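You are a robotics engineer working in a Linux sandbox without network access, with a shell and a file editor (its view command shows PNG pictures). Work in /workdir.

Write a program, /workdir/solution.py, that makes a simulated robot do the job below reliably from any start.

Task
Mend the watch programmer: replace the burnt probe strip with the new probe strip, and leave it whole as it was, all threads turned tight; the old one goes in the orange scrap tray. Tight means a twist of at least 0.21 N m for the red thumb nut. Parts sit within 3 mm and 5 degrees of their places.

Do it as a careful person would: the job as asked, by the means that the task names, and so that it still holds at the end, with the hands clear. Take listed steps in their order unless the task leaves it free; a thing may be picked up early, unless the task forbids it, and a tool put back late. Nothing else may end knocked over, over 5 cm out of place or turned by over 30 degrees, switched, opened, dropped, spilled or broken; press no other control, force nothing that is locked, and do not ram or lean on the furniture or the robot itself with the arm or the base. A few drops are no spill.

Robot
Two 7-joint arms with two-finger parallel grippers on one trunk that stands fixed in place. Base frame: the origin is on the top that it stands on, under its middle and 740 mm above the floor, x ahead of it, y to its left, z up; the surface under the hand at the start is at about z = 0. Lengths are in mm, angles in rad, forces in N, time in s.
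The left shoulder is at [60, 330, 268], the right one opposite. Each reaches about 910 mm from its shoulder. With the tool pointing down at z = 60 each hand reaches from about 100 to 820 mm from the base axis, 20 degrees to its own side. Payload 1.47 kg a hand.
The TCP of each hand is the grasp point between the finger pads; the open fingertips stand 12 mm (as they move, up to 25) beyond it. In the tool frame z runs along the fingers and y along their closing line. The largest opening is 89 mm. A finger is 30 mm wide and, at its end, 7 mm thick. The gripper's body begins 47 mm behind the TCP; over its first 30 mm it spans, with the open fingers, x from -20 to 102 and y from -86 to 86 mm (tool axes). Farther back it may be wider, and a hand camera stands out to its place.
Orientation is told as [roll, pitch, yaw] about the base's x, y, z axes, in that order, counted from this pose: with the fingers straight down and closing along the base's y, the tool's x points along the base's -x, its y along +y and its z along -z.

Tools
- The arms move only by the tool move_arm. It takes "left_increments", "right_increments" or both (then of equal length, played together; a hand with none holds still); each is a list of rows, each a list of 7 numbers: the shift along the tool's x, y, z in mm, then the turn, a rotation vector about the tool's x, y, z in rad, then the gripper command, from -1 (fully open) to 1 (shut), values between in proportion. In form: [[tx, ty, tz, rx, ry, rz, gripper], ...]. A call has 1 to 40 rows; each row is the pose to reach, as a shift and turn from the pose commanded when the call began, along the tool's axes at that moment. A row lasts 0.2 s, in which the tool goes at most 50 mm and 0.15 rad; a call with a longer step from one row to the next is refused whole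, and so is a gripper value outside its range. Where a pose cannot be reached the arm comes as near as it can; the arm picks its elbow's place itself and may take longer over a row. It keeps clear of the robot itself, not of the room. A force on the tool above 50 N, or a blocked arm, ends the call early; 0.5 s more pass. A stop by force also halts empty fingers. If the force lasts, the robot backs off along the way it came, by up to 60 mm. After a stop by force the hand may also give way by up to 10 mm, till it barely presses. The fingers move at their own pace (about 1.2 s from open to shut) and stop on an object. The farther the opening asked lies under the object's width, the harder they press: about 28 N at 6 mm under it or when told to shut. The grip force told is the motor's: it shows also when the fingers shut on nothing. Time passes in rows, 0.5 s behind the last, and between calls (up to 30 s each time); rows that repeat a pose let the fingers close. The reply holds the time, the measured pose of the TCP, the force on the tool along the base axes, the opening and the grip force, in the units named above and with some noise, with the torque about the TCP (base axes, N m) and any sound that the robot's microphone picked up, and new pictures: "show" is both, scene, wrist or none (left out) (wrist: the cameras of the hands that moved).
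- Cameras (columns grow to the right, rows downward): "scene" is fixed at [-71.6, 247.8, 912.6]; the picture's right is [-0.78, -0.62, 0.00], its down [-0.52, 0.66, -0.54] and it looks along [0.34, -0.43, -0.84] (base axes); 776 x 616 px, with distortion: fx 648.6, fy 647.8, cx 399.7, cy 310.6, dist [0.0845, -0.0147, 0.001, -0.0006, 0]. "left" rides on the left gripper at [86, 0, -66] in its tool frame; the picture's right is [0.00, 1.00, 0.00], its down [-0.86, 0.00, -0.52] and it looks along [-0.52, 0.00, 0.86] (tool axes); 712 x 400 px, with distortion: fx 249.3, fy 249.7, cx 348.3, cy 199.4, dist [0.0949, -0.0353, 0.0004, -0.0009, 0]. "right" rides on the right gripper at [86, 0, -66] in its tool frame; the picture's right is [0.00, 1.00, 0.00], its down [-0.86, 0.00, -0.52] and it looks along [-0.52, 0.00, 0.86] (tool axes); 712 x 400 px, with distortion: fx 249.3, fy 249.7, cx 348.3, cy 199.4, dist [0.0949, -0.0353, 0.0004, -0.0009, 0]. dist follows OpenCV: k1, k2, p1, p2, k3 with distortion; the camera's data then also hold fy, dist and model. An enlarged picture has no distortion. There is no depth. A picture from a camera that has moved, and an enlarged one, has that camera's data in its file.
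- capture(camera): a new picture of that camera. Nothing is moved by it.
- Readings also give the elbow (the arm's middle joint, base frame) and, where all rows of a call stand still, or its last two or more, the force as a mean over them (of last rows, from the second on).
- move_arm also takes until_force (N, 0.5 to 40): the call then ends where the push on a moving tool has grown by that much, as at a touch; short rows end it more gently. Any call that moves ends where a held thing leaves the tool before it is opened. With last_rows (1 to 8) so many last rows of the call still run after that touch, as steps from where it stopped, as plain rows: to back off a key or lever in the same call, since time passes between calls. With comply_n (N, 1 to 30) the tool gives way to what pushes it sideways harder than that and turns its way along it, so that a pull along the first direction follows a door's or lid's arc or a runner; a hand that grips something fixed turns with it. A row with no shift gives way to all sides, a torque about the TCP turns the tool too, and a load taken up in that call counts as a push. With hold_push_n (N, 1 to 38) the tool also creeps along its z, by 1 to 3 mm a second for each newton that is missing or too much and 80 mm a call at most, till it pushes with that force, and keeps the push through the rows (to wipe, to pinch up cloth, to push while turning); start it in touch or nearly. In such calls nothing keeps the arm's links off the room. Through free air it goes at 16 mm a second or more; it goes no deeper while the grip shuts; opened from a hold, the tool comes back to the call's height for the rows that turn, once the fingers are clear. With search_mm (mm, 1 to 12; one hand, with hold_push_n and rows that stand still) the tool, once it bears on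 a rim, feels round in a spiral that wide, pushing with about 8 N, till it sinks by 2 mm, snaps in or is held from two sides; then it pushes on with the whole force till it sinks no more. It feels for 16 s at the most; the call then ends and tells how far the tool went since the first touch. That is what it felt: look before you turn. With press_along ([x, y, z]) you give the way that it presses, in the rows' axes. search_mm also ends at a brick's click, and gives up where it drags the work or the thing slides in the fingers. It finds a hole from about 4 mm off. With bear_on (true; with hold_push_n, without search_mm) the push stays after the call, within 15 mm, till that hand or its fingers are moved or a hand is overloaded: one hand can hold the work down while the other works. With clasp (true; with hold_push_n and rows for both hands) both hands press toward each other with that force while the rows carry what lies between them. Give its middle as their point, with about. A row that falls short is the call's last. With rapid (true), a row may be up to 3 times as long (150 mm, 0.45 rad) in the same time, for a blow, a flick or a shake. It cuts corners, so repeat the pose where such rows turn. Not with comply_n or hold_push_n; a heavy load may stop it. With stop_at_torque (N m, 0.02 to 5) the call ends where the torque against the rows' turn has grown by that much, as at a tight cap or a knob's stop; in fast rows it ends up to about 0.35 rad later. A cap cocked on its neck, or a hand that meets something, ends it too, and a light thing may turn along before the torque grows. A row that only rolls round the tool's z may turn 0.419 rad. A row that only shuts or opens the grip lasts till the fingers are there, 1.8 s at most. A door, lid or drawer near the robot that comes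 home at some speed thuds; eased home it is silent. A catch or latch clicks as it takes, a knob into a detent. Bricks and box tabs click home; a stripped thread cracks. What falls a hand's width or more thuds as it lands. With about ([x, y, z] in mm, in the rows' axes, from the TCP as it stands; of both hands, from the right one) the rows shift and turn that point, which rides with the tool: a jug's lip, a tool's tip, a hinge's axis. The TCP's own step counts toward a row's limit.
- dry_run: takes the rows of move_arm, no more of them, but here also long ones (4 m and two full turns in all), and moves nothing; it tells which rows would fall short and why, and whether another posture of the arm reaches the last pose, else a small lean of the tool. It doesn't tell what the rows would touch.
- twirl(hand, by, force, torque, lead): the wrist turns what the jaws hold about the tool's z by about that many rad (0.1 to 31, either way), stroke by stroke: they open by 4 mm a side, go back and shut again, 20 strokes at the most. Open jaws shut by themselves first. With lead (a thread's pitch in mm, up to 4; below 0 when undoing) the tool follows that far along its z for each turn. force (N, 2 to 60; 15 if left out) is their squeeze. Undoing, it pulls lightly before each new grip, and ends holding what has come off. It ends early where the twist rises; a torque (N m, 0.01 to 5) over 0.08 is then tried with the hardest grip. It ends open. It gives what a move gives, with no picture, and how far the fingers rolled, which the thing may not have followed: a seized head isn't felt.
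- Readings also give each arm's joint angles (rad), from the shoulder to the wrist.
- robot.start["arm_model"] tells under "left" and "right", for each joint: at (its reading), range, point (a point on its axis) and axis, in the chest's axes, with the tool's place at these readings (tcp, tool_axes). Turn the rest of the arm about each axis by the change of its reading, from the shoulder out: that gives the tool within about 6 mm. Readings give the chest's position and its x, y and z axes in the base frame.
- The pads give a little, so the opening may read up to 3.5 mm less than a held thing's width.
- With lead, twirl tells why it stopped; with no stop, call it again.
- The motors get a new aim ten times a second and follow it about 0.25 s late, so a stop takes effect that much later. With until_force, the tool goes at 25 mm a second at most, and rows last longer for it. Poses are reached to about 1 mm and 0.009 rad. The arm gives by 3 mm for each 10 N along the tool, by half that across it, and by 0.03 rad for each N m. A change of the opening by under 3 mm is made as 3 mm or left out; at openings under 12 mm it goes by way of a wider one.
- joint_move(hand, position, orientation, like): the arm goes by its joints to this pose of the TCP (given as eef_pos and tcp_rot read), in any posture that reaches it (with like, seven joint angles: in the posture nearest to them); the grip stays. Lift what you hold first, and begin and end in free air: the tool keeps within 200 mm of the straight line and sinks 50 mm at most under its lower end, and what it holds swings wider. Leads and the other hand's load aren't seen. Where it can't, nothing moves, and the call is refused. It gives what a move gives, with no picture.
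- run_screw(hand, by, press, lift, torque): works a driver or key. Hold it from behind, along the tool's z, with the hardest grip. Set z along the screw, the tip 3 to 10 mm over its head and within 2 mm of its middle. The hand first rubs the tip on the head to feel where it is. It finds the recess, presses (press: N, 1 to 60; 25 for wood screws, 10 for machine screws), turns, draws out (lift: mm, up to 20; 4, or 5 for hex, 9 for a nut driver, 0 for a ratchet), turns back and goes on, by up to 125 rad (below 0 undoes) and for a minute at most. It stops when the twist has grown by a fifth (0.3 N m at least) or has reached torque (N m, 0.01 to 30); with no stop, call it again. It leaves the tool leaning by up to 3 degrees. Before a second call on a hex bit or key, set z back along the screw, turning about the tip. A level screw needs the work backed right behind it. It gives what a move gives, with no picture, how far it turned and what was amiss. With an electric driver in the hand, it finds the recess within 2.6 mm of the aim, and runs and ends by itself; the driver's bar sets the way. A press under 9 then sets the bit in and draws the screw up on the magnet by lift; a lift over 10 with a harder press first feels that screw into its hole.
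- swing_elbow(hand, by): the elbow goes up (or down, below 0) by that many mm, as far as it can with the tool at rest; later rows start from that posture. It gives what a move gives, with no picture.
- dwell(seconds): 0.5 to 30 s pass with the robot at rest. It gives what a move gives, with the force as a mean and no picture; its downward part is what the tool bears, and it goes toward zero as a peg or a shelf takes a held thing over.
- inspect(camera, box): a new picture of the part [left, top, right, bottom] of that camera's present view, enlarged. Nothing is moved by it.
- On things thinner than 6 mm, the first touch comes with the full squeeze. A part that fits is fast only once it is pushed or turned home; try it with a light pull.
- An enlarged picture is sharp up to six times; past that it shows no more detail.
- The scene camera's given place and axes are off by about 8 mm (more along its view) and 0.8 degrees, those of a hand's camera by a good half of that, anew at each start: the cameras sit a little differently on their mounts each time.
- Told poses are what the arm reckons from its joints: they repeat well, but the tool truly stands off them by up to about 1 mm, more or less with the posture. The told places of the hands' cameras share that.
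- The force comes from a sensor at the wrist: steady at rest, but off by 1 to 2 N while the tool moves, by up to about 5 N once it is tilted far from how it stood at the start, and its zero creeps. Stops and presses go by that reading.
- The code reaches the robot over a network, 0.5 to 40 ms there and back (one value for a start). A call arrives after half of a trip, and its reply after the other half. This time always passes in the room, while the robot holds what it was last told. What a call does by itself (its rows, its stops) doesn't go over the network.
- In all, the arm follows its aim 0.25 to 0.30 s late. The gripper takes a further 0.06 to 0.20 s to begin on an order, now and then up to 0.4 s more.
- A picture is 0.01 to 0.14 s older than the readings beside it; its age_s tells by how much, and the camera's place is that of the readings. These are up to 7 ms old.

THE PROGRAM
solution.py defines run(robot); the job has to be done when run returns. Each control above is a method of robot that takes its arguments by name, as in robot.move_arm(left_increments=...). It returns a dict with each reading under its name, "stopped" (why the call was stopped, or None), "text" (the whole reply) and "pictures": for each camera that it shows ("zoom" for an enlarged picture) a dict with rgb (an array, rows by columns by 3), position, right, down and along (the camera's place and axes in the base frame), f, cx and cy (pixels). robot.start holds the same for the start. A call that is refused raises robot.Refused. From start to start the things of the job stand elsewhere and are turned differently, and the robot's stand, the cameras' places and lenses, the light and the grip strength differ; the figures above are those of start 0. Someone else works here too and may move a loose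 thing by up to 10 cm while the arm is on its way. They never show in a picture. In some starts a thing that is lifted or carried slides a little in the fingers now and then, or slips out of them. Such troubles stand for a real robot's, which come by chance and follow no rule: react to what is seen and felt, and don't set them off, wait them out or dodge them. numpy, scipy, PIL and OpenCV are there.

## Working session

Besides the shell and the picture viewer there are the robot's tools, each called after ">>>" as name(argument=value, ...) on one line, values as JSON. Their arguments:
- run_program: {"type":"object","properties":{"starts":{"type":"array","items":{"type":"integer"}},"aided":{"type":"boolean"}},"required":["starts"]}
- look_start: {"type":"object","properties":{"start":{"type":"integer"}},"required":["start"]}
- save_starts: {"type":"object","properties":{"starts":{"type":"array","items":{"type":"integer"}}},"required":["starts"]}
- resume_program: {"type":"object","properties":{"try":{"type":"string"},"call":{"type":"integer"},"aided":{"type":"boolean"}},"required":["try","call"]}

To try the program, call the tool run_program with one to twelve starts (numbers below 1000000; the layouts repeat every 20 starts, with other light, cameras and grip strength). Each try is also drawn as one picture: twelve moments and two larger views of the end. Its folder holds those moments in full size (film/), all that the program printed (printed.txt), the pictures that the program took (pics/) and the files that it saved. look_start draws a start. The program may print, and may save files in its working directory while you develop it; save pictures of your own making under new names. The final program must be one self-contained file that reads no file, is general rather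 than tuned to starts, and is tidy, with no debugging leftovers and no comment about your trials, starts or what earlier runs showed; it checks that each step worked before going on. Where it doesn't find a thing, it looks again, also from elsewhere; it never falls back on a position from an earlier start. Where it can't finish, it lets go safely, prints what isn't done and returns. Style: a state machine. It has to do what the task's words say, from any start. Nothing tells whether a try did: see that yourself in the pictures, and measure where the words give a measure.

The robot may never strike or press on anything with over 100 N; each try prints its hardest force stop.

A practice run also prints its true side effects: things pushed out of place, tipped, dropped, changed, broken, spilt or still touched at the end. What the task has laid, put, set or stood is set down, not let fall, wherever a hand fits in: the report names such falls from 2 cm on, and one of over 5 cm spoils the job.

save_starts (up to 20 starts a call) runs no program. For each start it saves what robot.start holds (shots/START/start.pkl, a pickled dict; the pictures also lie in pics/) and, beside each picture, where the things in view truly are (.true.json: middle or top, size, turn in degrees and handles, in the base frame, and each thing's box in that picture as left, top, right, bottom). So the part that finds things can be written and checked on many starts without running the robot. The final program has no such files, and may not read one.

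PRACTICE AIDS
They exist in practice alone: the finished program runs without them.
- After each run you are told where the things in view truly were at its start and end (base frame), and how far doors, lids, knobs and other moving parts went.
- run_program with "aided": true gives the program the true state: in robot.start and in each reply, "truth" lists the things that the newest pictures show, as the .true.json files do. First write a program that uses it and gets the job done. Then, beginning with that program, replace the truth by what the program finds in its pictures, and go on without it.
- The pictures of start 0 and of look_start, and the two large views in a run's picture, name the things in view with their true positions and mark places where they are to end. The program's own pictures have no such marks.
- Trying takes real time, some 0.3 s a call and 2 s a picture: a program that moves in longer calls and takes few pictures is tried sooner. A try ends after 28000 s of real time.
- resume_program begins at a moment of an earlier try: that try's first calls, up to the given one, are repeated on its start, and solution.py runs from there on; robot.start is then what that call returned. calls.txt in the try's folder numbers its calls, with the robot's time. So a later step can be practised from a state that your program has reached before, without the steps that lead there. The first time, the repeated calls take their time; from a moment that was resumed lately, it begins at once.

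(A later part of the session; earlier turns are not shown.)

```bash
cd /workdir && cat dev/debug.py | head -120; grep -n -E "Setback|exam|MOVED|Done|!!|drop|nest " runs/064_start2/log.txt | cut -c1-170 | sed -n 28,100p
```

```text
# ======== development wrapper
import pickle, io, time
np.set_printoptions(precision=2, suppress=True, linewidth=200)
RESUME = None
BIG = {}
JOINTS = []
STOP = None
class Counting:
    def __init__(s, r): s.__dict__.update(r=r, n=0, clock=0, truth=[], last=None)
    def __getattr__(s, k):
        v = getattr(s.r, k)
        if k in ("start", "Refused"): return v
        def f(**kw):
            s.n += 1
            rep = v(**kw); s.clock = rep.get("clock", s.clock)
            if rep.get("truth"):
                for t in rep["truth"]:
                    if t["name"] in ("leaflet", "orange scrap tray") and "centre" in t:
                        o = s.__dict__.setdefault("was", {}).get(t["name"], t["centre"]); s.was[t["name"]] = t["centre"]
                        if np.linalg.norm(np.subtract(o, t["centre"])) > 3: print("   !! MOVED", s.n, t["name"], o, t["centre"])
                s.truth = rep["truth"]
            t = rep.get("text", "")
            for a in ("left", "right"):
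                if a + "_elbow" in rep and (kw.get("hand") == a or a + "_increments" in kw):
                    JOINTS.append((s.n, k, a, len(kw.get(a + "_increments", ())), rep[a + "_eef_pos"], rep[a + "_tcp_rot"], rep[a + "_elbow"], rep[a + "_joint angles"]))
            for l in t.split("\n"):
                if "sound" in l or ("out of reach" in l and k != "swing_elbow") or ("fall short" in l): print("   !!", s.n, l[:170])
            if rep.get("stopped") and "as was asked" not in rep["stopped"]: print("   !!", s.n, rep["stopped"][:150], *[(rep[a + "_elbow"], rep[a + "_joint angles"]) for a in ("left", "right") if "blocked" in rep["stopped"] and a in rep["stopped"]])
            return rep
        return f
_fit = fit
def fit(kind, guess, views, spans, freedom):
    p, sh = _fit(kind, guess, views, spans, freedom)
    d = inverse(guess) @ p
    print("   fit %.2f" % sh, d[:3, 3].round(1), (1000 * rotvec(d[:3, :3])).round().astype(int), "at", p[:3, 3].round(1))
    return p, sh
_cal = calibrate
def calibrate(views, guess, camera):
    p, sh = _cal(views, guess, camera)
    print("   cal %.2f n=%d" % (sh, len(views)), camera.error[:3], (1000 * camera.error[3:]).round(), p[:2, 3], "%.4f" % heading(p))
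    return p, sh
_tighten = Wrench.turn
def _turn(self, angle, step=0.4, **stops):
    r0 = self.arm.roll(self.arm.aim); s = _tighten(self, angle, step, **stops)
    LOG.append(f"{self.arm.roll(self.arm.aim) - r0:.2f}:{self.arm.torque[2]:.2f}:{np.linalg.norm(self.arm.force[:2]):.0f}" if abs(angle) > 0.06 else f"{self.arm.torque[2]:.2f}")
    return s
LOG = []
Wrench.turn = _turn
_ch = Job.check_hold
def _check(self):
    h0 = self.held.copy()
    try: _ch(self)
    finally:
        d = inverse(h0) @ self.held; p = self.arm.pose @ self.held
        c = apply(p, (0, 0, {BAR: 9, PLATE: 5.7, STRIP: 10, BURNT_STRIP: 10, NUT: 9.5, MODULE: 5.5, BARE_PLATE: 5.7}[self.part.kind]))
        t = true_of(self, tname(self.part), c)
        s = f"   hold d {d[:3, 3].round(1)} {(1000 * rotvec(d[:3, :3])).round().astype(int)}"
        if t: s += f" | true-est {((np.array(t['centre']) - c) @ self.arm.pose[:3, :3]).round(1)} span {t['foot_top_z'][1] - t['foot_top_z'][0]:.0f} est tilt {1000 * tilt(p):.0f}"
        print(s)
Job.check_hold = _check
KINDS = dict(NUT=NUT, BAR=BAR, PLATE=PLATE, STRIP=STRIP, BURNT_STRIP=BURNT_STRIP, MODULE=MODULE, BARE_PLATE=BARE_PLATE)
def run(robot):
    import sys, traceback
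    out = sys.stdout; sys.stdout = open("log.txt", "w", buffering=1)
    try: _run(robot)
    except Exception: traceback.print_exc(file=sys.stdout)
    finally:
        sys.stdout.close(); sys.stdout = out
        L = [l.strip()[:110] for l in open("log.txt") if any(k in l for k in ("Setback", "MOVED", "Error", "SUMMARY"))]
        print("\n".join(L[-2:]))
def _run(robot):
    R = Counting(robot)
    class P(pickle.Pickler):
        def persistent_id(s, o):
            if o is R: return "R"
            if isinstance(o, Kind): return [k for k, v in KINDS.items() if v is o][0]
            if isinstance(o, enum.Enum): return type(o).__name__ + "." + o.name
            if isinstance(o, View): return "None"
            if isinstance(o, Chart): return "Chart()"
            if isinstance(o, np.ndarray) and o.size > 20000:
                BIG.setdefault(hash(o.tobytes()), o); return f"BIG[{hash(o.tobytes())}]"
            if isinstance(o, type) and o.__module__ == Job.__module__: return o.__name__
    class U(pickle.Unpickler):
        def persistent_load(s, k): return R if k == "R" else eval(k.replace("DRAG", "PUSH"))
    saved = {-1: BIG}
    if RESUME:
        found = []
        for name, call in RESUME:
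            old = pickle.load(open(f"/workdir/runs/{name}/states.pkl", "rb")); BIG.update(old.get(-1, {}))
            job, state = U(io.BytesIO(old[call])).load(); del old
            miss = sum(np.linalg.norm(a.pose[:3, 3] - robot.start[a.side + "_eef_pos"]) for a in job.arms)
            found.append((miss, name, call, job, state))
        miss, name, R.n, job, state = min(found, key=lambda f: f[0]); del found
        print("resumed", name, R.n, "miss", round(miss, 1))
        if "prepare" in globals(): state = prepare(job, state) or state
    else:
        job, state = Job(R), State.SURVEY
    try:
        while state is not State.END:
            b = io.BytesIO(); P(b).dump((job, state)); saved[R.n] = b.getvalue()
            extra = ""
            if state is State.SIGHT:
                extra = f"{job.arm.side} tool {inverse(job.held)[:2, 3].round()} roll {job.arm.roll(job.pose_for(job.arm) @ inverse(job.held)):.1f} -> {job.target.name} {job.goal[:2, 3].round()} {np.degrees(heading(job.goal)):.0f} roll {job.arm.roll(job.goal @ inverse(job.held)):.1f}"
            if state not in (State.NEXT, State.PLAN): print(f"[{R.n} {R.clock:.0f}s] {state.name} {job.part.name if job.part and state is State.SIGHT else ''} {extra}")
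            if STOP and STOP(job, state): break
            state = job.advance(state)
            if LOG: print("   turns", " ".join(LOG)); LOG.clear()
        if job.room.walls: print("ELBOW", [(a.side, round(clearance(shift(*a.base)[None], POINT, job.room.walls).item()), *min([(round(clearance(shift(*j[6])[None], POINT, job.room.walls).item()), j[0]) for j in JOINTS if j[2] == a.side] or [()])) for a in job.arms], sum(j[1] == "swing_elbow" for j in JOINTS))
        print("SUMMARY calls", R.n, "clock", round(R.clock), "MB", __import__("resource").getrusage(0).ru_maxrss // 1000, "left", [str(s) for s in job.steps][:1])
    finally:
        pickle.dump(saved, open("states.pkl", "wb")); pickle.dump(JOINTS, open("joints.pkl", "wb"))
def tname(part): return "watch module" if part.carrier else part.name.replace("left ", "").replace("right ", "")
def true_of(job, name, near):
    c=[t for t in job.robot.truth if name in t["name"] and "centre" in t]
    return min(c,key=lambda t:np.linalg.norm(np.array(t["centre"])-near)) if c else None
247:[362 773s] SIGHT nest plate left tool [ 0. -0.] roll -0.9 -> TABLE [224.  24.] -90 roll -0.5
265:Done: nest plate on the table.
277:SUMMARY drop burnt probe strip to TRAY row 7 of 14 foot [119.  79.  48.]
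278:Setback in CARRY: let go
328:SUMMARY exam True None lean 0.0 tilt 0.03 [455.  -7.  45.] ([456.0, -6.0, 44.0], 1)
362:SUMMARY exam True TRAY lean 0.0 tilt 0.00 [ 428. -225.   14.] ([428.0, -225.0, 14.0], 0)
363:Done: burnt probe strip in the scrap tray.
367:   nest 0.72 [-0.6  -0.35  3.24] [-0.04 -0.02  0.  ]
369:   nest 0.69 [-0.25 -0.44  3.37] [-0.05  0.04  0.01]
371:   nest 0.75 [-0.87 -0.08  1.77] [0.03 0.06 0.02]
373:   nest 0.76 [-1.25 -0.91  2.76] [-0.01  0.02 -0.  ]
411:Done: new probe strip in its seat.
412:[507 1010s] SIGHT nest plate left tool [ 0. -0.] roll -0.5 -> SEAT [380.  95.] -90 roll -0.9
422:SUMMARY drop nest plate to SEAT row 8 of 13 foot [ 17. -39. 115.]
423:Setback in CARRY: let go
475:SUMMARY exam True TABLE lean 0.0 tilt 0.00 [286.  59.   6.] ([286.0, 58.0, 6.0], 0)
479:   nest 0.38 [ 4.14 -4.46  0.3 ] [ 0.    0.06 -0.13]
481:   nest 0.92 [-0.96 -0.3   2.17] [-0.01 -0.01  0.  ]
483:   nest 0.86 [-1.16 -0.2   2.05] [0.02 0.   0.  ]
485:   nest 0.93 [-0.39 -0.3   1.79] [0.01 0.   0.01]
492:SUMMARY exam True TABLE lean 0.0 tilt 0.00 [234. 117.   6.] ([232.0, 118.0, 6.0], 0)
493:Done: watch module 1 on the table.
502:SUMMARY exam True TABLE lean 0.0 tilt 0.00 [230. 156.   6.] ([232.0, 157.0, 6.0], 0)
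511:SUMMARY exam True TABLE lean 0.0 tilt 0.00 [233. 180.   6.] ([232.0, 180.0, 6.0], 0)
514:   !! 615 stopped in row 2 (left hand): the force on the tool passed its limit at 50 N (the readings are from after the stop); the commanded pose is now the mea
515:Setback in PUSH: stopped in row 2 (left hand): the force on the tool passed its limit at 50 N (the readings are from after the stop); the commanded pose is now the me
523:SUMMARY exam True TABLE lean 0.0 tilt 0.00 [230. 203.   6.] ([231.0, 203.0, 6.0], 0)
721:Setback in VERIFY: the watch module 1 isn't seen on the table
729:SUMMARY exam True TABLE lean 0.0 tilt 0.00 [304. 295.   6.] ([305.0, 296.0, 6.0], 0)
768:Not done: nest plate in its seat.
```

```bash
cd /workdir && sed -n 474,772p runs/064_start2/log.txt | grep -v -E "^   (fit|way)" | cut -c1-150 | head -150
```

```text
SUMMARY exam True TABLE lean 0.0 tilt 0.00 [286.  59.   6.] ([286.0, 58.0, 6.0], 0)
[545 1057s] COUNT  
   nest 0.38 [ 4.14 -4.46  0.3 ] [ 0.    0.06 -0.13]
   nest 0.92 [-0.96 -0.3   2.17] [-0.01 -0.01  0.  ]
   nest 0.86 [-1.16 -0.2   2.05] [0.02 0.   0.  ]
   nest 0.93 [-0.39 -0.3   1.79] [0.01 0.   0.01]
[554 1109s] FIND  
SUMMARY exam True TABLE lean 0.0 tilt 0.00 [234. 117.   6.] ([232.0, 118.0, 6.0], 0)
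Done: watch module 1 on the table.
[563 1132s] MAKE_ROOM  
[563 1132s] PUSH  
[576 1169s] FIND  
SUMMARY exam True TABLE lean 0.0 tilt 0.00 [230. 156.   6.] ([232.0, 157.0, 6.0], 0)
[584 1185s] MAKE_ROOM  
[584 1185s] PUSH  
[597 1222s] FIND  
SUMMARY exam True TABLE lean 0.0 tilt 0.00 [233. 180.   6.] ([232.0, 180.0, 6.0], 0)
[605 1238s] MAKE_ROOM  
[605 1238s] PUSH  
   !! 615 stopped in row 2 (left hand): the force on the tool passed its limit at 50 N (the readings are from after the stop); the commanded pose is n
Setback in PUSH: stopped in row 2 (left hand): the force on the tool passed its limit at 50 N (the readings are from after the stop); the commanded po
[615 1270s] RECOVER  
[617 1274s] FIND  
SUMMARY exam True TABLE lean 0.0 tilt 0.00 [230. 203.   6.] ([231.0, 203.0, 6.0], 0)
[625 1289s] SIGHT watch module 1 left tool [ 0. -0.] roll 2.2 -> TABLE [304. 296.] -90 roll 1.7
[627 1303s] GRASP  
   seen 0.92 [-0.03  0.03  0.48]
[636 1311s] LIFT  
   share 0.96 of 0.92
   hold d [ 0.  -0.   0.1] [ 0 -9  0] | true-est [-0.1 -0.3 -0.4] span 11 est tilt 13
[638 1312s] CARRY  
   share 0.98 of 0.92
   hold d [ 0.   0.  -0.2] [0 4 0] | true-est [-0.5 -0.5 -0.4] span 12 est tilt 2
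[640 1314s] LOWER  
   down [-0.4 -0.5  0. ] [-0.4  0.3  0.3] [-0.06 -0.06  0.  ]
[644 1320s] RELEASE  
[646 1323s] VERIFY  
[647 1323s] SIGHT watch module 1 left tool [0. 0.] roll -1.4 -> TABLE [304. 296.] -90 roll -1.4
[649 1331s] GRASP  
   seen 1.00 [-0.04 -0.04 -0.46]
[658 1339s] LIFT  
   share 1.00 of 1.00
   hold d [-0.  0. -0.] [ 0 -1  1] | true-est [-0.6 -0.3  0.3] span 11 est tilt 7
[660 1340s] CARRY  
   share 1.00 of 1.00
   hold d [-0.  0. -0.] [0 0 1] | true-est [ 0.3 -0.4 -0.3] span 11 est tilt 7
[662 1341s] LOWER  
   down [ 0.4 -0.9 -0.1] [-0.4  0.2  0.8] [-0.04 -0.05  0.  ]
[666 1347s] RELEASE  
[668 1350s] VERIFY  
[669 1350s] SIGHT watch module 1 left tool [0. 0.] roll -1.5 -> TABLE [304. 296.] -90 roll -1.4
[671 1351s] GRASP  
   seen 0.98 [-0.03 -0.02 -0.18]
[680 1359s] LIFT  
   share 1.00 of 0.98
   hold d [-0. -0. -0.] [ 0 -1  0] | true-est [ 0.3 -0.3 -0. ] span 11 est tilt 7
[682 1360s] CARRY  
   share 0.98 of 0.98
   hold d [-0. -0.  0.] [0 1 0] | true-est [ 0.4 -0.3 -0.5] span 11 est tilt 8
[684 1361s] LOWER  
   down [ 0.8  0.3 -0.2] [-0.3  0.1  0.1] [-0.04 -0.06  0.  ]
[688 1368s] RELEASE  
[690 1370s] VERIFY  
[691 1370s] SIGHT watch module 1 left tool [0. 0.] roll -1.5 -> TABLE [304. 296.] -90 roll -1.4
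[693 1372s] GRASP  
   seen 1.00 [-0.03 -0.03 -0.3 ]
[702 1380s] LIFT  
   share 1.00 of 1.00
   hold d [-0. -0. -0.] [ 0 -2  1] | true-est [ 0.2 -1.  -0.6] span 11 est tilt 2
[704 1381s] CARRY  
   share 1.00 of 1.00
   hold d [-0.   0.   0.1] [0 2 0] | true-est [-0.7 -0.7 -0.1] span 12 est tilt 1
[706 1382s] LOWER  
   down [ 0.3 -0.2 -0.1] [-0.4  0.3  0.6] [-0.03 -0.06  0.  ]
[710 1388s] RELEASE  
[712 1391s] VERIFY  
[713 1391s] SIGHT watch module 1 left tool [0. 0.] roll -1.4 -> TABLE [304. 296.] -90 roll -1.4
[715 1392s] GRASP  
   seen 1.00 [-0.02 -0.02 -0.56]
[724 1400s] LIFT  
   share 1.00 of 1.00
   hold d [-0.  0. -0.] [ 0 -2 -1] | true-est [ 0.  -0.1 -0.3] span 11 est tilt 8
[726 1401s] CARRY  
   share 0.98 of 1.00
   hold d [ 0. -0.  0.] [ 0  1 -1] | true-est [ 0.1 -0.8  0.6] span 11 est tilt 5
[728 1402s] LOWER  
   down [0.6 0.5 0.2] [-0.4 -0.1  0.6] [-0.01 -0.07  0.01]
[732 1408s] RELEASE  
[734 1411s] VERIFY  
[735 1411s] SIGHT watch module 1 left tool [0. 0.] roll -1.4 -> TABLE [304. 296.] -90 roll -1.4
[737 1413s] GRASP  
   seen 1.00 [-0.04 -0.03 -0.39]
[744 1419s] LIFT  
   share 1.00 of 1.00
   hold d [-0.  0.  0.] [0 1 0] | true-est [-0.5 -0.1  0.3] span 11 est tilt 1
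[746 1420s] CARRY  
   share 1.00 of 1.00
   hold d [-0. -0. -0.] [0 2 0] | true-est [-0.1 -0.6  0.2] span 11 est tilt 4
[748 1421s] LOWER  
   down [-0.   0.1  0.3] [-0.3 -0.2  0.9] [ 0.02 -0.01  0.01]
[752 1427s] RELEASE  
[754 1430s] VERIFY  
[755 1430s] SIGHT watch module 1 left tool [0. 0.] roll -1.4 -> TABLE [304. 296.] -90 roll -1.4
[757 1431s] GRASP  
   seen 1.00 [-0.03 -0.02 -0.23]
[766 1439s] LIFT  
   share 1.00 of 1.00
   hold d [-0. -0. -0.] [ 0 -2  0] | true-est [ 0.1 -0.2  0.5] span 11 est tilt 6
[768 1440s] CARRY  
   share 1.00 of 1.00
   hold d [-0.  0.  0.] [0 1 0] | true-est [-0.   0.2 -0. ] span 11 est tilt 4
[770 1442s] LOWER  
   down [ 0.   0.3 -0. ] [-0.5  0.   1.2] [-0.03 -0.06  0.  ]
[774 1448s] RELEASE  
[776 1450s] VERIFY  
[777 1450s] SIGHT watch module 1 left tool [0. 0.] roll -1.4 -> TABLE [304. 296.] -90 roll -1.4
[779 1452s] GRASP  
   seen 1.00 [-0.   -0.04 -0.6 ]
[788 1459s] LIFT  
   share 1.00 of 1.00
   hold d [ 0. -0. -0.] [ 0 -2  0] | true-est [-0.1 -0.4  0.5] span 11 est tilt 3
[790 1461s] CARRY  
   share 1.00 of 1.00
   hold d [-0.  0.  0.] [0 2 0] | true-est [-0.3 -0.3 -0.2] span 11 est tilt 1
[792 1462s] LOWER  
   down [-0.3 -0.6  0.1] [-0.2  0.3  0.5] [-0.06 -0.05  0.01]
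[796 1468s] RELEASE  
[798 1471s] VERIFY  
[799 1471s] SIGHT watch module 1 left tool [0. 0.] roll -1.4 -> TABLE [304. 296.] -90 roll -1.4
[801 1472s] GRASP  
   seen 0.98 [-0.01 -0.04 -0.77]
[810 1480s] LIFT  
   share 1.00 of 0.98
   hold d [ 0. -0.  0.] [ 0 -2 -1] | true-est [-0.  -0.3  0.4] span 11 est tilt 3
[812 1481s] CARRY  
   share 1.00 of 0.98
   hold d [ 0. -0.  0.] [0 0 0] | true-est [ 0.3 -0.6  0.4] span 11 est tilt 3
[814 1483s] LOWER  
   down [0.7 0.6 0.3] [0.  0.  0.6] [-0.04 -0.04  0.01]
[818 1488s] RELEASE  
[820 1491s] VERIFY  
[821 1491s] SIGHT watch module 1 left tool [0. 0.] roll -1.4 -> TABLE [304. 296.] -90 roll -1.4
[823 1493s] GRASP  
   seen 1.00 [-0.07 -0.02 -0.09]
[831 1500s] LIFT  
   share 1.00 of 1.00
   hold d [-0.   0.  -0.1] [ 0 -3  0] | true-est [-0.2  0.4 -0.2] span 12 est tilt 4
[833 1501s] CARRY  
   share 1.00 of 1.00
   hold d [-0. -0.  0.] [0 1 0] | true-est [-0.6 -0.3 -0.5] span 11 est tilt 6
```

```bash
cd /workdir && cat dev/jt.py; ls runs/064_start2/ runs/064_start2/film; python3 dev/jt.py 064_start2 580 620; grep -n -E "^ *(59[0-9]|60[0-9]|61[0-9])\b" runs/064_start2/calls.txt | cut -c1-200 | head -40
```

```text
import pickle,sys,numpy as np
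np.set_printoptions(precision=2,suppress=True,linewidth=200)
J=pickle.load(open(f'/workdir/runs/{sys.argv[1]}/joints.pkl','rb')); lo,hi=int(sys.argv[2]),int(sys.argv[3])
for n,k,a,rows,p,r,e,q in J:
    if lo<=n<=hi:
        base=np.array([60,330 if a=='left' else -330]); d=np.array(p[:2])-base
        print(n,k[:6],a[0],rows,np.round(p).astype(int),'reach %.0f yaw %.2f'%(np.hypot(*d),r[2]),'elb',np.round(e).astype(int),np.array(q))
runs/064_start2/:
calls.txt
film
film.png
joints.pkl
log.txt
pics
printed.txt
solution.py
states.pkl

runs/064_start2/film:
00_0s.png
01_56s.png
02_90s.png
03_158s.png
04_230s.png
05_379s.png
06_522s.png
07_773s.png
08_924s.png
09_1153s.png
10_1350s.png
11_1611s.png
581 move_a l 16 [293 170 229] reach 283 yaw 2.99 elb [-49 419 530] [ 0.66 -0.67 -0.06  2.62 -0.03  1.19  0.48]
583 move_a l 17 [252 236 189] reach 214 yaw -1.90 elb [-147  379  476] [ 0.27 -0.97  0.16  2.88  0.14  1.24  1.56]
585 move_a l 31 [228  42 169] reach 334 yaw 1.54 elb [ 28 385 559] [ 1.04 -0.39  0.01  2.6   0.    0.93 -0.55]
587 move_a l 1 [228  42 169] reach 334 yaw 1.54 elb [ 28 385 559] [ 1.04 -0.39  0.01  2.61  0.    0.93 -0.55]
588 move_a l 3 [229 104 142] reach 283 yaw 1.54 elb [ 29 372 561] [ 0.98 -0.35  0.04  2.63 -0.13  1.08 -0.5 ]
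589 move_a l 5 [229 103  62] reach 283 yaw 1.54 elb [ 63 320 566] [ 0.96 -0.14  0.06  2.72 -0.18  0.79 -0.45]
590 move_a l 2 [229 107  62] reach 280 yaw 1.54 elb [ 61 323 566] [ 0.95 -0.16  0.06  2.73 -0.19  0.78 -0.45]
591 move_a l 2 [229 107  63] reach 280 yaw 1.54 elb [ 61 324 566] [ 0.95 -0.16  0.05  2.73 -0.18  0.79 -0.45]
592 move_a l 10 [229 107  33] reach 280 yaw 1.54 elb [ 79 298 563] [ 0.94 -0.05  0.06  2.74 -0.21  0.68 -0.42]
593 move_a l 25 [230 158  35] reach 242 yaw 1.54 elb [ 58 332 566] [ 0.88 -0.19  0.01  2.88 -0.26  0.65 -0.49]
594 move_a l 2 [230 150  33] reach 247 yaw 1.54 elb [ 62 325 566] [ 0.89 -0.16  0.02  2.86 -0.25  0.65 -0.47]
595 move_a l 12 [230 149 143] reach 248 yaw 1.54 elb [  0 406 550] [ 0.92 -0.51  0.03  2.75 -0.16  1.1  -0.57]
596 move_a l 3 [228  88 169] reach 295 yaw 1.54 elb [  1 419 546] [ 0.98 -0.54 -0.01  2.72 -0.01  0.97 -0.63]
597 move_a l 1 [229  88 168] reach 295 yaw 1.54 elb [  1 418 546] [ 0.98 -0.54 -0.01  2.72 -0.01  0.97 -0.63]
598 move_a l 17 [173 190 228] reach 180 yaw 0.27 elb [-20 567 430] [ 1.2  -1.17 -0.22  2.82 -0.2   1.48 -1.74]
600 move_a l 18 [237 146 188] reach 256 yaw 1.67 elb [-44 453 518] [ 0.85 -0.75 -0.04  2.78 -0.04  1.11 -0.64]
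602 move_a l 16 [291 201 228] reach 265 yaw 3.07 elb [-90 387 519] [ 0.4  -0.74  0.09  2.66  0.07  1.23  0.37]
604 move_a l 17 [246 264 188] reach 198 yaw -1.81 elb [-178  318  447] [ 0.01 -1.09  0.29  2.91  0.26  1.32  1.41]
606 move_a l 31 [234  69 168] reach 313 yaw 1.58 elb [ -6 387 553] [ 0.81 -0.47  0.17  2.66  0.09  0.95 -0.65]
608 move_a l 1 [234  69 168] reach 313 yaw 1.58 elb [ -7 387 553] [ 0.81 -0.47  0.17  2.66  0.09  0.95 -0.65]
609 move_a l 3 [234 131 141] reach 264 yaw 1.58 elb [ -5 375 555] [ 0.74 -0.44  0.21  2.7  -0.06  1.08 -0.6 ]
610 move_a l 5 [233 132  61] reach 263 yaw 1.58 elb [ 43 328 565] [ 0.71 -0.21  0.25  2.79 -0.13  0.77 -0.51]
611 move_a l 2 [234 132  63] reach 264 yaw 1.58 elb [ 40 331 565] [ 0.71 -0.23  0.24  2.79 -0.12  0.78 -0.52]
612 move_a l 2 [234 132  63] reach 264 yaw 1.58 elb [ 41 329 565] [ 0.71 -0.22  0.25  2.78 -0.13  0.78 -0.51]
613 move_a l 10 [234 131  33] reach 264 yaw 1.58 elb [ 67 307 565] [ 0.68 -0.1   0.26  2.8  -0.2   0.66 -0.45]
614 move_a l 20 [233 179  34] reach 230 yaw 1.58 elb [ 39 332 565] [ 0.65 -0.23  0.2   2.93 -0.2   0.65 -0.55]
615 move_a l 2 [233 179  34] reach 230 yaw 1.58 elb [ 39 333 565] [ 0.65 -0.24  0.2   2.93 -0.2   0.65 -0.55]
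616 move_a l 1 [233 178  34] reach 230 yaw 1.58 elb [ 40 332 565] [ 0.65 -0.23  0.2   2.93 -0.2   0.64 -0.55]
617 move_a l 11 [233 179 150] reach 229 yaw 1.58 elb [-41 407 537] [ 0.71 -0.62  0.15  2.8  -0.09  1.15 -0.69]
618 move_a l 15 [180 199 230] reach 178 yaw 0.51 elb [-65 544 433] [ 1.01 -1.16 -0.13  2.82 -0.12  1.48 -1.66]
620 move_a l 18 [252 170 190] reach 250 yaw 1.91 elb [-80 426 513] [ 0.62 -0.78  0.07  2.79  0.05  1.13 -0.59]
590:590 1209.1 s move_arm
591:591 1210.0 s move_arm
592:592 1212.5 s move_arm
593:593 1215.5 s move_arm
594:594 1216.4 s move_arm
595:595 1219.5 s move_arm
596:596 1220.8 s move_arm
597:597 1222.3 s move_arm
598:598 1226.2 s move_arm
599:599 1226.2 s capture
600:600 1230.4 s move_arm
601:601 1230.4 s capture
602:602 1234.1 s move_arm
603:603 1234.2 s capture
604:604 1238.1 s move_arm
605:605 1238.1 s capture
606:606 1257.2 s move_arm
607:607 1257.2 s dry_run
608:608 1259.0 s move_arm
609:609 1260.1 s move_arm
610:610 1261.6 s move_arm
611:611 1262.5 s move_arm
612:612 1263.5 s move_arm
613:613 1266.0 s move_arm
614:614 1268.8 s move_arm
615:615 1269.6 s move_arm
616:616 1271.1 s move_arm
617:617 1273.8 s move_arm
618:618 1277.4 s move_arm
619:619 1277.4 s capture
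```

View /workdir/runs/064_start2/film/09_1153s.png

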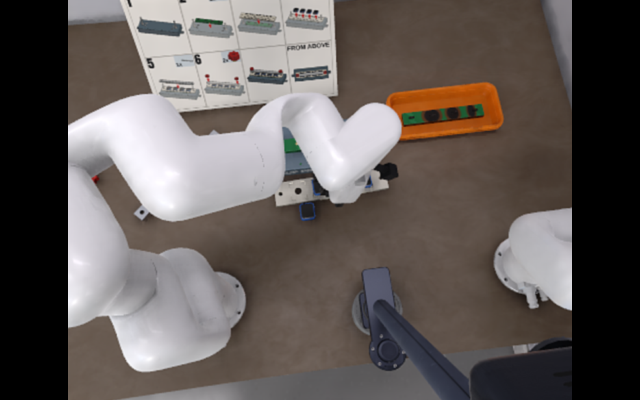

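```bash
cd /workdir && cat dev/res.sh; cat build.sh; cat dev/old.py; cp solution.py /tmp/sol_keep.py; cat > solution.py <<'E'
import numpy as np
def run(robot):
    s=robot.start
    print(s["text"][:900])
    r=robot.capture(camera="scene"); r=robot.capture(camera="left")
    r=robot.dwell(seconds=1); print(r["text"][:700])
E
```

```text
#!/bin/bash
# dev/res.sh "RUN:CALL RUN:CALL" [python lines...]: build for a resume; cuts down the state files for that
cd /workdir; python3 - "$1" > /tmp/res.py <<'PY'
import sys,pickle,os
out=[]
for a in sys.argv[1].split():
    r,c=a.split(':'); c=int(c); d=f'/workdir/runs/cut/{r}_{c}'
    if not os.path.exists(d+'/states.pkl'):
        os.makedirs(d,exist_ok=True); s=pickle.load(open(f'/workdir/runs/{r}/states.pkl','rb'))
        pickle.dump({-1:s.get(-1,{}),c:s[c]},open(d+'/states.pkl','wb'))
    out.append((f'cut/{r}_{c}',c))
print('RESUME=%r'%out)
PY
shift; for l in "$@"; do echo "$l" >> /tmp/res.py; done
echo "DROP_CHANCE=0" > /tmp/nodrop.py
./build.sh dev/debug.py dev/drop.py /tmp/nodrop.py dev/old.py /tmp/res.py
#!/bin/bash
# without arguments: the clean program; with arguments: development build with these files appended
cd /workdir
if [ $# -eq 0 ]; then cat src/*.py | grep -v 'print("   \|^DEBUG = ' > solution.py; else cat src/*.py "$@" > solution.py; fi
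python3 -m py_compile solution.py

def prepare(job, state):
    """Bring a state of run 035 or before up to date."""
    if not hasattr(job, "modules"):
        names = {p.name: p for p in job.room.parts}
        job.bar, job.plate = names["clamp bar"], names["nest plate"]
        job.modules = [Part(f"watch module {k}", MODULE, shift(x, 0, 8), Place.SEAT, job.plate) for k, x in enumerate(NESTS_X, 1)]
        job.room.parts += job.modules
        job.lost = []
        if job.part is job.plate: job.plate.kind = BARE_PLATE
        for arm in job.arms: arm.is_wound_up = False; arm.beyond = []
    for arm in job.arms: arm.read(job.robot.start)
    job.cleared = getattr(job, 'cleared', set())
    job.counts_due = getattr(job, 'counts_due', 3)
    if not getattr(job.room, 'walls', None): job.room.walls = [(job.room.device, low, np.add(low, 4000), 0) for low in ((620, -2000, -2000), (-2000, 400, -2000))]
    job.setbacks = min(job.setbacks, 1); job.plans = 0
    return globals().get("START_AT", state)
```

>>> resume_program(try="064_start2", call=614, aided=true)

```text
start 2: the program ran to its end; ended at 1270 s after 3 calls; force stops 0; side effects: pg watch is still touched; picture: runs/065_start2/film.png
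truly, at the start (base frame, mm): new probe strip middle [201.0, 242.0, 10.0], turned 169.0 degrees; nest plate middle [380.0, 95.0, 53.0], turned -90.0 degrees; clamp bar middle [380.0, 95.0, 75.0], turned -90.0 degrees; blue watch module middle [380.0, 170.0, 60.0], turned -90.0 degrees; blue watch module middle [380.0, 120.0, 60.0], turned -90.0 degrees; blue watch module middle [380.0, 70.0, 60.0], turned -90.0 degrees; blue watch module middle [380.0, 20.0, 60.0], turned -90.0 degrees; red thumb nut middle [380.0, 210.0, 93.0], turned -90.0 degrees; red thumb nut middle [380.0, -20.0, 93.0], turned -90.0 degrees; orange scrap tray top [430.0, -225.0, 4.0], turned -90.0 degrees; leaflet middle [609.0, 223.0, 133.0], turned -90.0 degrees; orange scrap tray middle [430.0, -225.0, 17.0], turned -90.0 degrees
truly, at the end (base frame, mm): new probe strip middle [380.0, 94.0, 45.0], turned 90.0 degrees; nest plate middle [286.0, 58.0, 6.0], turned -87.0 degrees; clamp bar middle [353.0, 392.0, 9.0], turned -45.0 degrees; blue watch module middle [231.0, 204.0, 5.0], turned -90.0 degrees; blue watch module middle [285.0, 83.0, 14.0], turned -87.0 degrees; blue watch module middle [287.0, 34.0, 14.0], turned -87.0 degrees; blue watch module middle [290.0, -17.0, 14.0], turned -87.0 degrees; red thumb nut middle [446.0, 551.0, 10.0], turned -158.0 degrees; red thumb nut middle [366.0, 583.0, 10.0], turned 112.0 degrees; burnt probe strip middle [428.0, -225.0, 14.0], turned -90.0 degrees; orange scrap tray top [430.0, -225.0, 4.0], turned -90.0 degrees; leaflet middle [609.0, 223.0, 133.0], turned -90.0 degrees; orange scrap tray middle [430.0, -225.0, 17.0], turned -90.0 degrees
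clock: 1268.8
left_eef_pos: [232.8, 178.8, 33.9]
left_tcp_rot: [0.0, -0.255, 1.579]
left_wrist_force: [-0.4, 0.3, -0.1]
left_ft_torque: [-0.05, -0.04, 0.0]
left_grip_width: 0.0
left_grip_force: 22.7
left_joint angles: [0.646, -0.234, 0.202, 2.927, -0.201, 0.646, -0.55]
left_elbow: [39.0, 331.9, 565.3]
right_eef_pos: [270.0, -330.2, 619.6]
right_tcp_rot: [-0.002, 0.4, 3.14]
right_wrist_force: [-0.2, 0.8, 0.3]
right_ft_torque: [-0.12, 0.01, -0.06]
right_grip_width: 52.4
right_grip_force: 0.1
right_joint angles: [0.002, -0.707, -0.002, 1.513, 0.0, 1.934, 0.002]
right_elbow: [-89.9, -330.0, 525.1]
left joints allow a turn about the tool's z of: [2.618, -4.189]
chest position: [-0.2, 0.0, 267.9]
chest axes: [[1.0, 0.0, 0.0], [0.0, 1.0, 0.0], [0.0, 0.0, 1.0]]
stopped in row 11 (left hand): the force on the tool changed by as much as was asked; the commanded pose now lies on the row's line, as 
clock: 1270.3
left_eef_pos: [233.1, 178.3, 33.6]
left_tcp_rot: [0.0, -0.255, 1.579]
left_wrist_force: [-0.8, -0.7, 3.0]
left_mean force: [-0.78, -0.43, 2.3]
left_ft_torque: [-0.02, -0.03, 0.01]
left_grip_width: 0.0
left_grip_force: 21.6
left_joint angles: [0.646, -0.23, 0.204, 2.927, -0.202, 0.644, -0.548]
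left_elbow: [40.1, 332.1, 564.9]
right_eef_pos: [270.0, -330.2, 619.6]
right_tcp_rot: [-0.002, 0.4, 3.14]
right_wrist_force: [-0.3, 1.0, 0.3]
right_mean force: [-0.18, 0.89, 0.35]
right_ft_torque: [-0.14, -0.02, -0.06]
right_grip_width: 52.4
right_grip_force: 0.0
right_joint angles: [0.002, -0.707, -0.002, 1.513, 0.0, 1.934, 0.002]
right_elbow: [-89.9, -330.0, 525.1]
chest position: [-0.2,
```

```bash
cd /workdir; cp /tmp/sol_keep.py solution.py; grep -v -E "^   (fit|way)" runs/064_start1/log.txt | grep -A200 "drop right" | cut -c1-190 | head -60
```

```text
SUMMARY drop right thumb nut to TABLE row 2 of 17 foot [131.  -8. 114.]
Setback in CARRY: let go
[146 316s] RECOVER  
[148 318s] FIND  
SUMMARY exam True None lean 0.7 tilt 0.00 [  96. -259.   12.] ([98.0, -262.0, 14.0], 90)
[194 385s] MAKE_ROOM  
[194 385s] PUSH  
   !! 204 right hand would fall short: row 1, 2, 3 (row 1: the arm would meet the robot's body; short by 12.0 mm and 0.052 rad; another posture of the arm reaches the last pose)
Setback in PUSH: the right arm would fall short
[204 404s] RECOVER  
[206 406s] FIND  
SUMMARY exam True None lean 1.6 tilt 0.00 [  98. -261.   14.] ([98.0, -262.0, 14.0], 90)
[218 422s] MAKE_ROOM  
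[218 422s] PUSH  
Setback in PUSH: no hand gets at the right thumb nut
[218 422s] RECOVER  
[220 431s] FIND  
SUMMARY exam True None lean 1.6 tilt 0.00 [  98. -261.   14.] ([98.0, -262.0, 14.0], 90)
[240 456s] MAKE_ROOM  
[240 456s] PUSH  
Setback in PUSH: no hand gets at the right thumb nut
[240 456s] RECOVER  
[242 465s] FIND  
SUMMARY exam True None lean 0.8 tilt 0.00 [  93. -261.   12.] ([98.0, -262.0, 14.0], 90)
[262 489s] MAKE_ROOM  
[262 489s] PUSH  
Setback in PUSH: no hand gets at the right thumb nut
[262 489s] RECOVER  
[264 499s] FIND  
SUMMARY exam True None lean 0.8 tilt 0.00 [  93. -262.   12.] ([98.0, -262.0, 14.0], 90)
[271 511s] MAKE_ROOM  
[271 511s] PUSH  
Setback in PUSH: no hand gets at the right thumb nut
[271 511s] RECOVER  
[273 520s] FIND  
SUMMARY exam True None lean 0.9 tilt 0.00 [  91. -261.   12.] ([98.0, -262.0, 14.0], 90)
[278 528s] MAKE_ROOM  
[278 528s] PUSH  
   !! 282 left hand out of reach, approached as far as the arm can: row 4 (row 4: the arm would meet the other arm; short by 10.0 mm and 0.0 rad)
   !! 283 left hand out of reach, approached as far as the arm can: row 1 (row 1: the arm would meet the other arm; short by 8.0 mm and 0.0 rad)
Setback in PUSH: the left arm falls short
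[283 543s] RECOVER  
[285 544s] FIND  
   !! 286 left hand out of reach, approached as far as the arm can: row 7 (row 7: joint 1 at its end (1 is at the shoulder); short by 14.0 mm and 0.035 rad)
SUMMARY exam True None lean 0.8 tilt 0.00 [  91. -261.   12.] ([98.0, -262.0, 14.0], 90)
[294 563s] MAKE_ROOM  
[294 563s] PUSH  
Setback in PUSH: no hand gets at the right thumb nut
[294 563s] RECOVER  
[296 571s] WITHDRAW  
Not done: right thumb nut on the table.
Not done: clamp bar on the table.
Not done: nest plate on the table.
Not done: burnt probe strip in the scrap tray.
Not done: new probe strip in its seat.
Not done: nest plate in its seat.
Not done: clamp bar in its seat.
Not done: left thumb nut in its seat.
Not done: right thumb nut in its seat.
Not done: right thumb nut turned up to 0.12 N m.
```

```bash
cd /workdir && grep -v -E "^   (fit)" runs/064_start3/log.txt | grep -A400 "drop clamp" | grep -v -E "^   (share|hold|seen|down|probe|turns)" | cut -c1-170 | head -70
```

```text
SUMMARY drop clamp bar to TABLE row 12 of 15 foot [-164. -103.   25.]
Setback in CARRY: let go
[223 510s] RECOVER  
[225 514s] FIND  
   way 61 1.0 [126.05 -57.48   1.45] 52 0.06 0
   way 38 1.0 [127.66 -58.72   6.01] 53 0.11 0
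   way 31 1.0 [127.15 -56.34   2.15] 52 0.07 0
SUMMARY exam True TABLE lean 0.0 tilt 0.00 [126. -57.   9.] ([127.0, -58.0, 9.0], 0)
Done: clamp bar on the table.
[234 532s] COUNT  
   nest 0.83 [ 2.76 -1.08  1.17] [-0.   -0.05 -0.01]
   nest 0.87 [ 2.6  -0.67  1.09] [ 0.03 -0.03  0.02]
   nest 0.90 [ 1.59 -0.51  1.22] [0.02 0.01 0.01]
   nest 0.90 [ 1.07 -0.32  0.97] [0.01 0.03 0.01]
[243 582s] SIGHT watch module 1 right tool [ 0. -0.] roll 0.7 -> TABLE [ 160. -536.] 157 roll 0.7
[244 587s] PICK_UP  
[251 595s] LIFT  
[252 596s] CARRY  
[253 602s] LOWER  
[257 606s] RELEASE  
[259 609s] FIND  
SUMMARY exam False None lean 0.0 tilt 0.00 [ 160. -536.    6.] ([159.0, -537.0, 6.0], 0)
[268 630s] SEARCH  
SUMMARY exam False None lean 0.0 tilt 0.00 [ 160. -536.    6.] ([159.0, -537.0, 6.0], 0)
SUMMARY exam False None lean 0.0 tilt 0.00 [ 160. -536.    6.] ([159.0, -537.0, 6.0], 0)
SUMMARY exam False None lean 0.0 tilt 0.00 [ 160. -536.    6.] ([159.0, -537.0, 6.0], 0)
Setback in SEARCH: the watch module 1 is nowhere to be seen
[312 741s] RECOVER  
[314 751s] FIND  
SUMMARY exam False None lean 0.0 tilt 0.00 [ 160. -536.    6.] ([159.0, -537.0, 6.0], 0)
[323 773s] SEARCH  
SUMMARY exam False None lean 0.0 tilt 0.00 [ 160. -536.    6.] ([159.0, -537.0, 6.0], 0)
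SUMMARY exam False None lean 0.0 tilt 0.00 [ 160. -536.    6.] ([159.0, -537.0, 6.0], 0)
SUMMARY exam False None lean 0.0 tilt 0.00 [ 160. -536.    6.] ([159.0, -537.0, 6.0], 0)
Setback in SEARCH: the watch module 1 is nowhere to be seen
[365 881s] RECOVER  
[367 894s] FIND  
SUMMARY exam False None lean 0.0 tilt 0.00 [ 160. -536.    6.] ([159.0, -537.0, 6.0], 0)
[376 916s] SEARCH  
SUMMARY exam False None lean 0.0 tilt 0.00 [ 160. -536.    6.] ([159.0, -537.0, 6.0], 0)
   way 766 0.48 [ 134.26 -403.56   79.82] -140 0.0 0.6
SUMMARY exam False None lean 0.6 tilt 0.00 [ 134. -404.   93.] ([230.0, -280.0, 61.0], 0)
SUMMARY exam False None lean 0.6 tilt 0.00 [ 134. -404.   93.] ([230.0, -280.0, 61.0], 0)
Setback in SEARCH: the watch module 1 is nowhere to be seen
[429 1058s] RECOVER  
[431 1071s] FIND  
SUMMARY exam False None lean 0.6 tilt 0.00 [ 134. -404.   93.] ([230.0, -280.0, 61.0], 0)
[440 1093s] SEARCH  
SUMMARY exam False None lean 0.6 tilt 0.00 [ 134. -404.   93.] ([230.0, -280.0, 61.0], 0)
   way 1447 0.48 [ 141.26 -426.06   68.72] 112 0.0 1.8
SUMMARY exam False None lean 1.8 tilt 0.00 [ 141. -426.   85.] ([159.0, -537.0, 6.0], 0)
SUMMARY exam False None lean 1.8 tilt 0.00 [ 141. -426.   85.] ([159.0, -537.0, 6.0], 0)
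Setback in SEARCH: the watch module 1 is nowhere to be seen
[493 1229s] RECOVER  
[495 1242s] FIND  
SUMMARY exam False None lean 1.8 tilt 0.00 [ 141. -426.   85.] ([159.0, -537.0, 6.0], 0)
[504 1264s] SEARCH  
SUMMARY exam False None lean 1.8 tilt 0.00 [ 141. -426.   85.] ([159.0, -537.0, 6.0], 0)
SUMMARY exam False None lean 1.8 tilt 0.00 [ 141. -426.   85.] ([159.0, -537.0, 6.0], 0)
SUMMARY exam False None lean 1.8 tilt 0.00 [ 141. -426.   85.] ([159.0, -537.0, 6.0], 0)
SUMMARY exam False None lean 1.8 tilt 0.00 [ 141. -426.   85.] ([159.0, -537.0, 6.0], 0)
Setback in SEARCH: the watch module 1 is nowhere to be seen
[559 1400s] RECOVER  
[561 1410s] FIND  
SUMMARY exam False None lean 1.8 tilt 0.00 [ 141. -426.   85.] ([159.0, -537.0, 6.0], 0)
[570 1432s] SEARCH  
SUMMARY exam False None lean 1.8 tilt 0.00 [ 141. -426.   85.] ([159.0, -537.0, 6.0], 0)
SUMMARY exam False None lean 1.8 tilt 0.00 [ 141. -426.   85.] ([159.0, -537.0, 6.0], 0)
   way 679 1.0 [ 158.64 -536.77   -0.59] 154 0.09 0.0
   way 420 0.3 [ 156.93 -532.84  -14.27] 62 0.18 0.0
```

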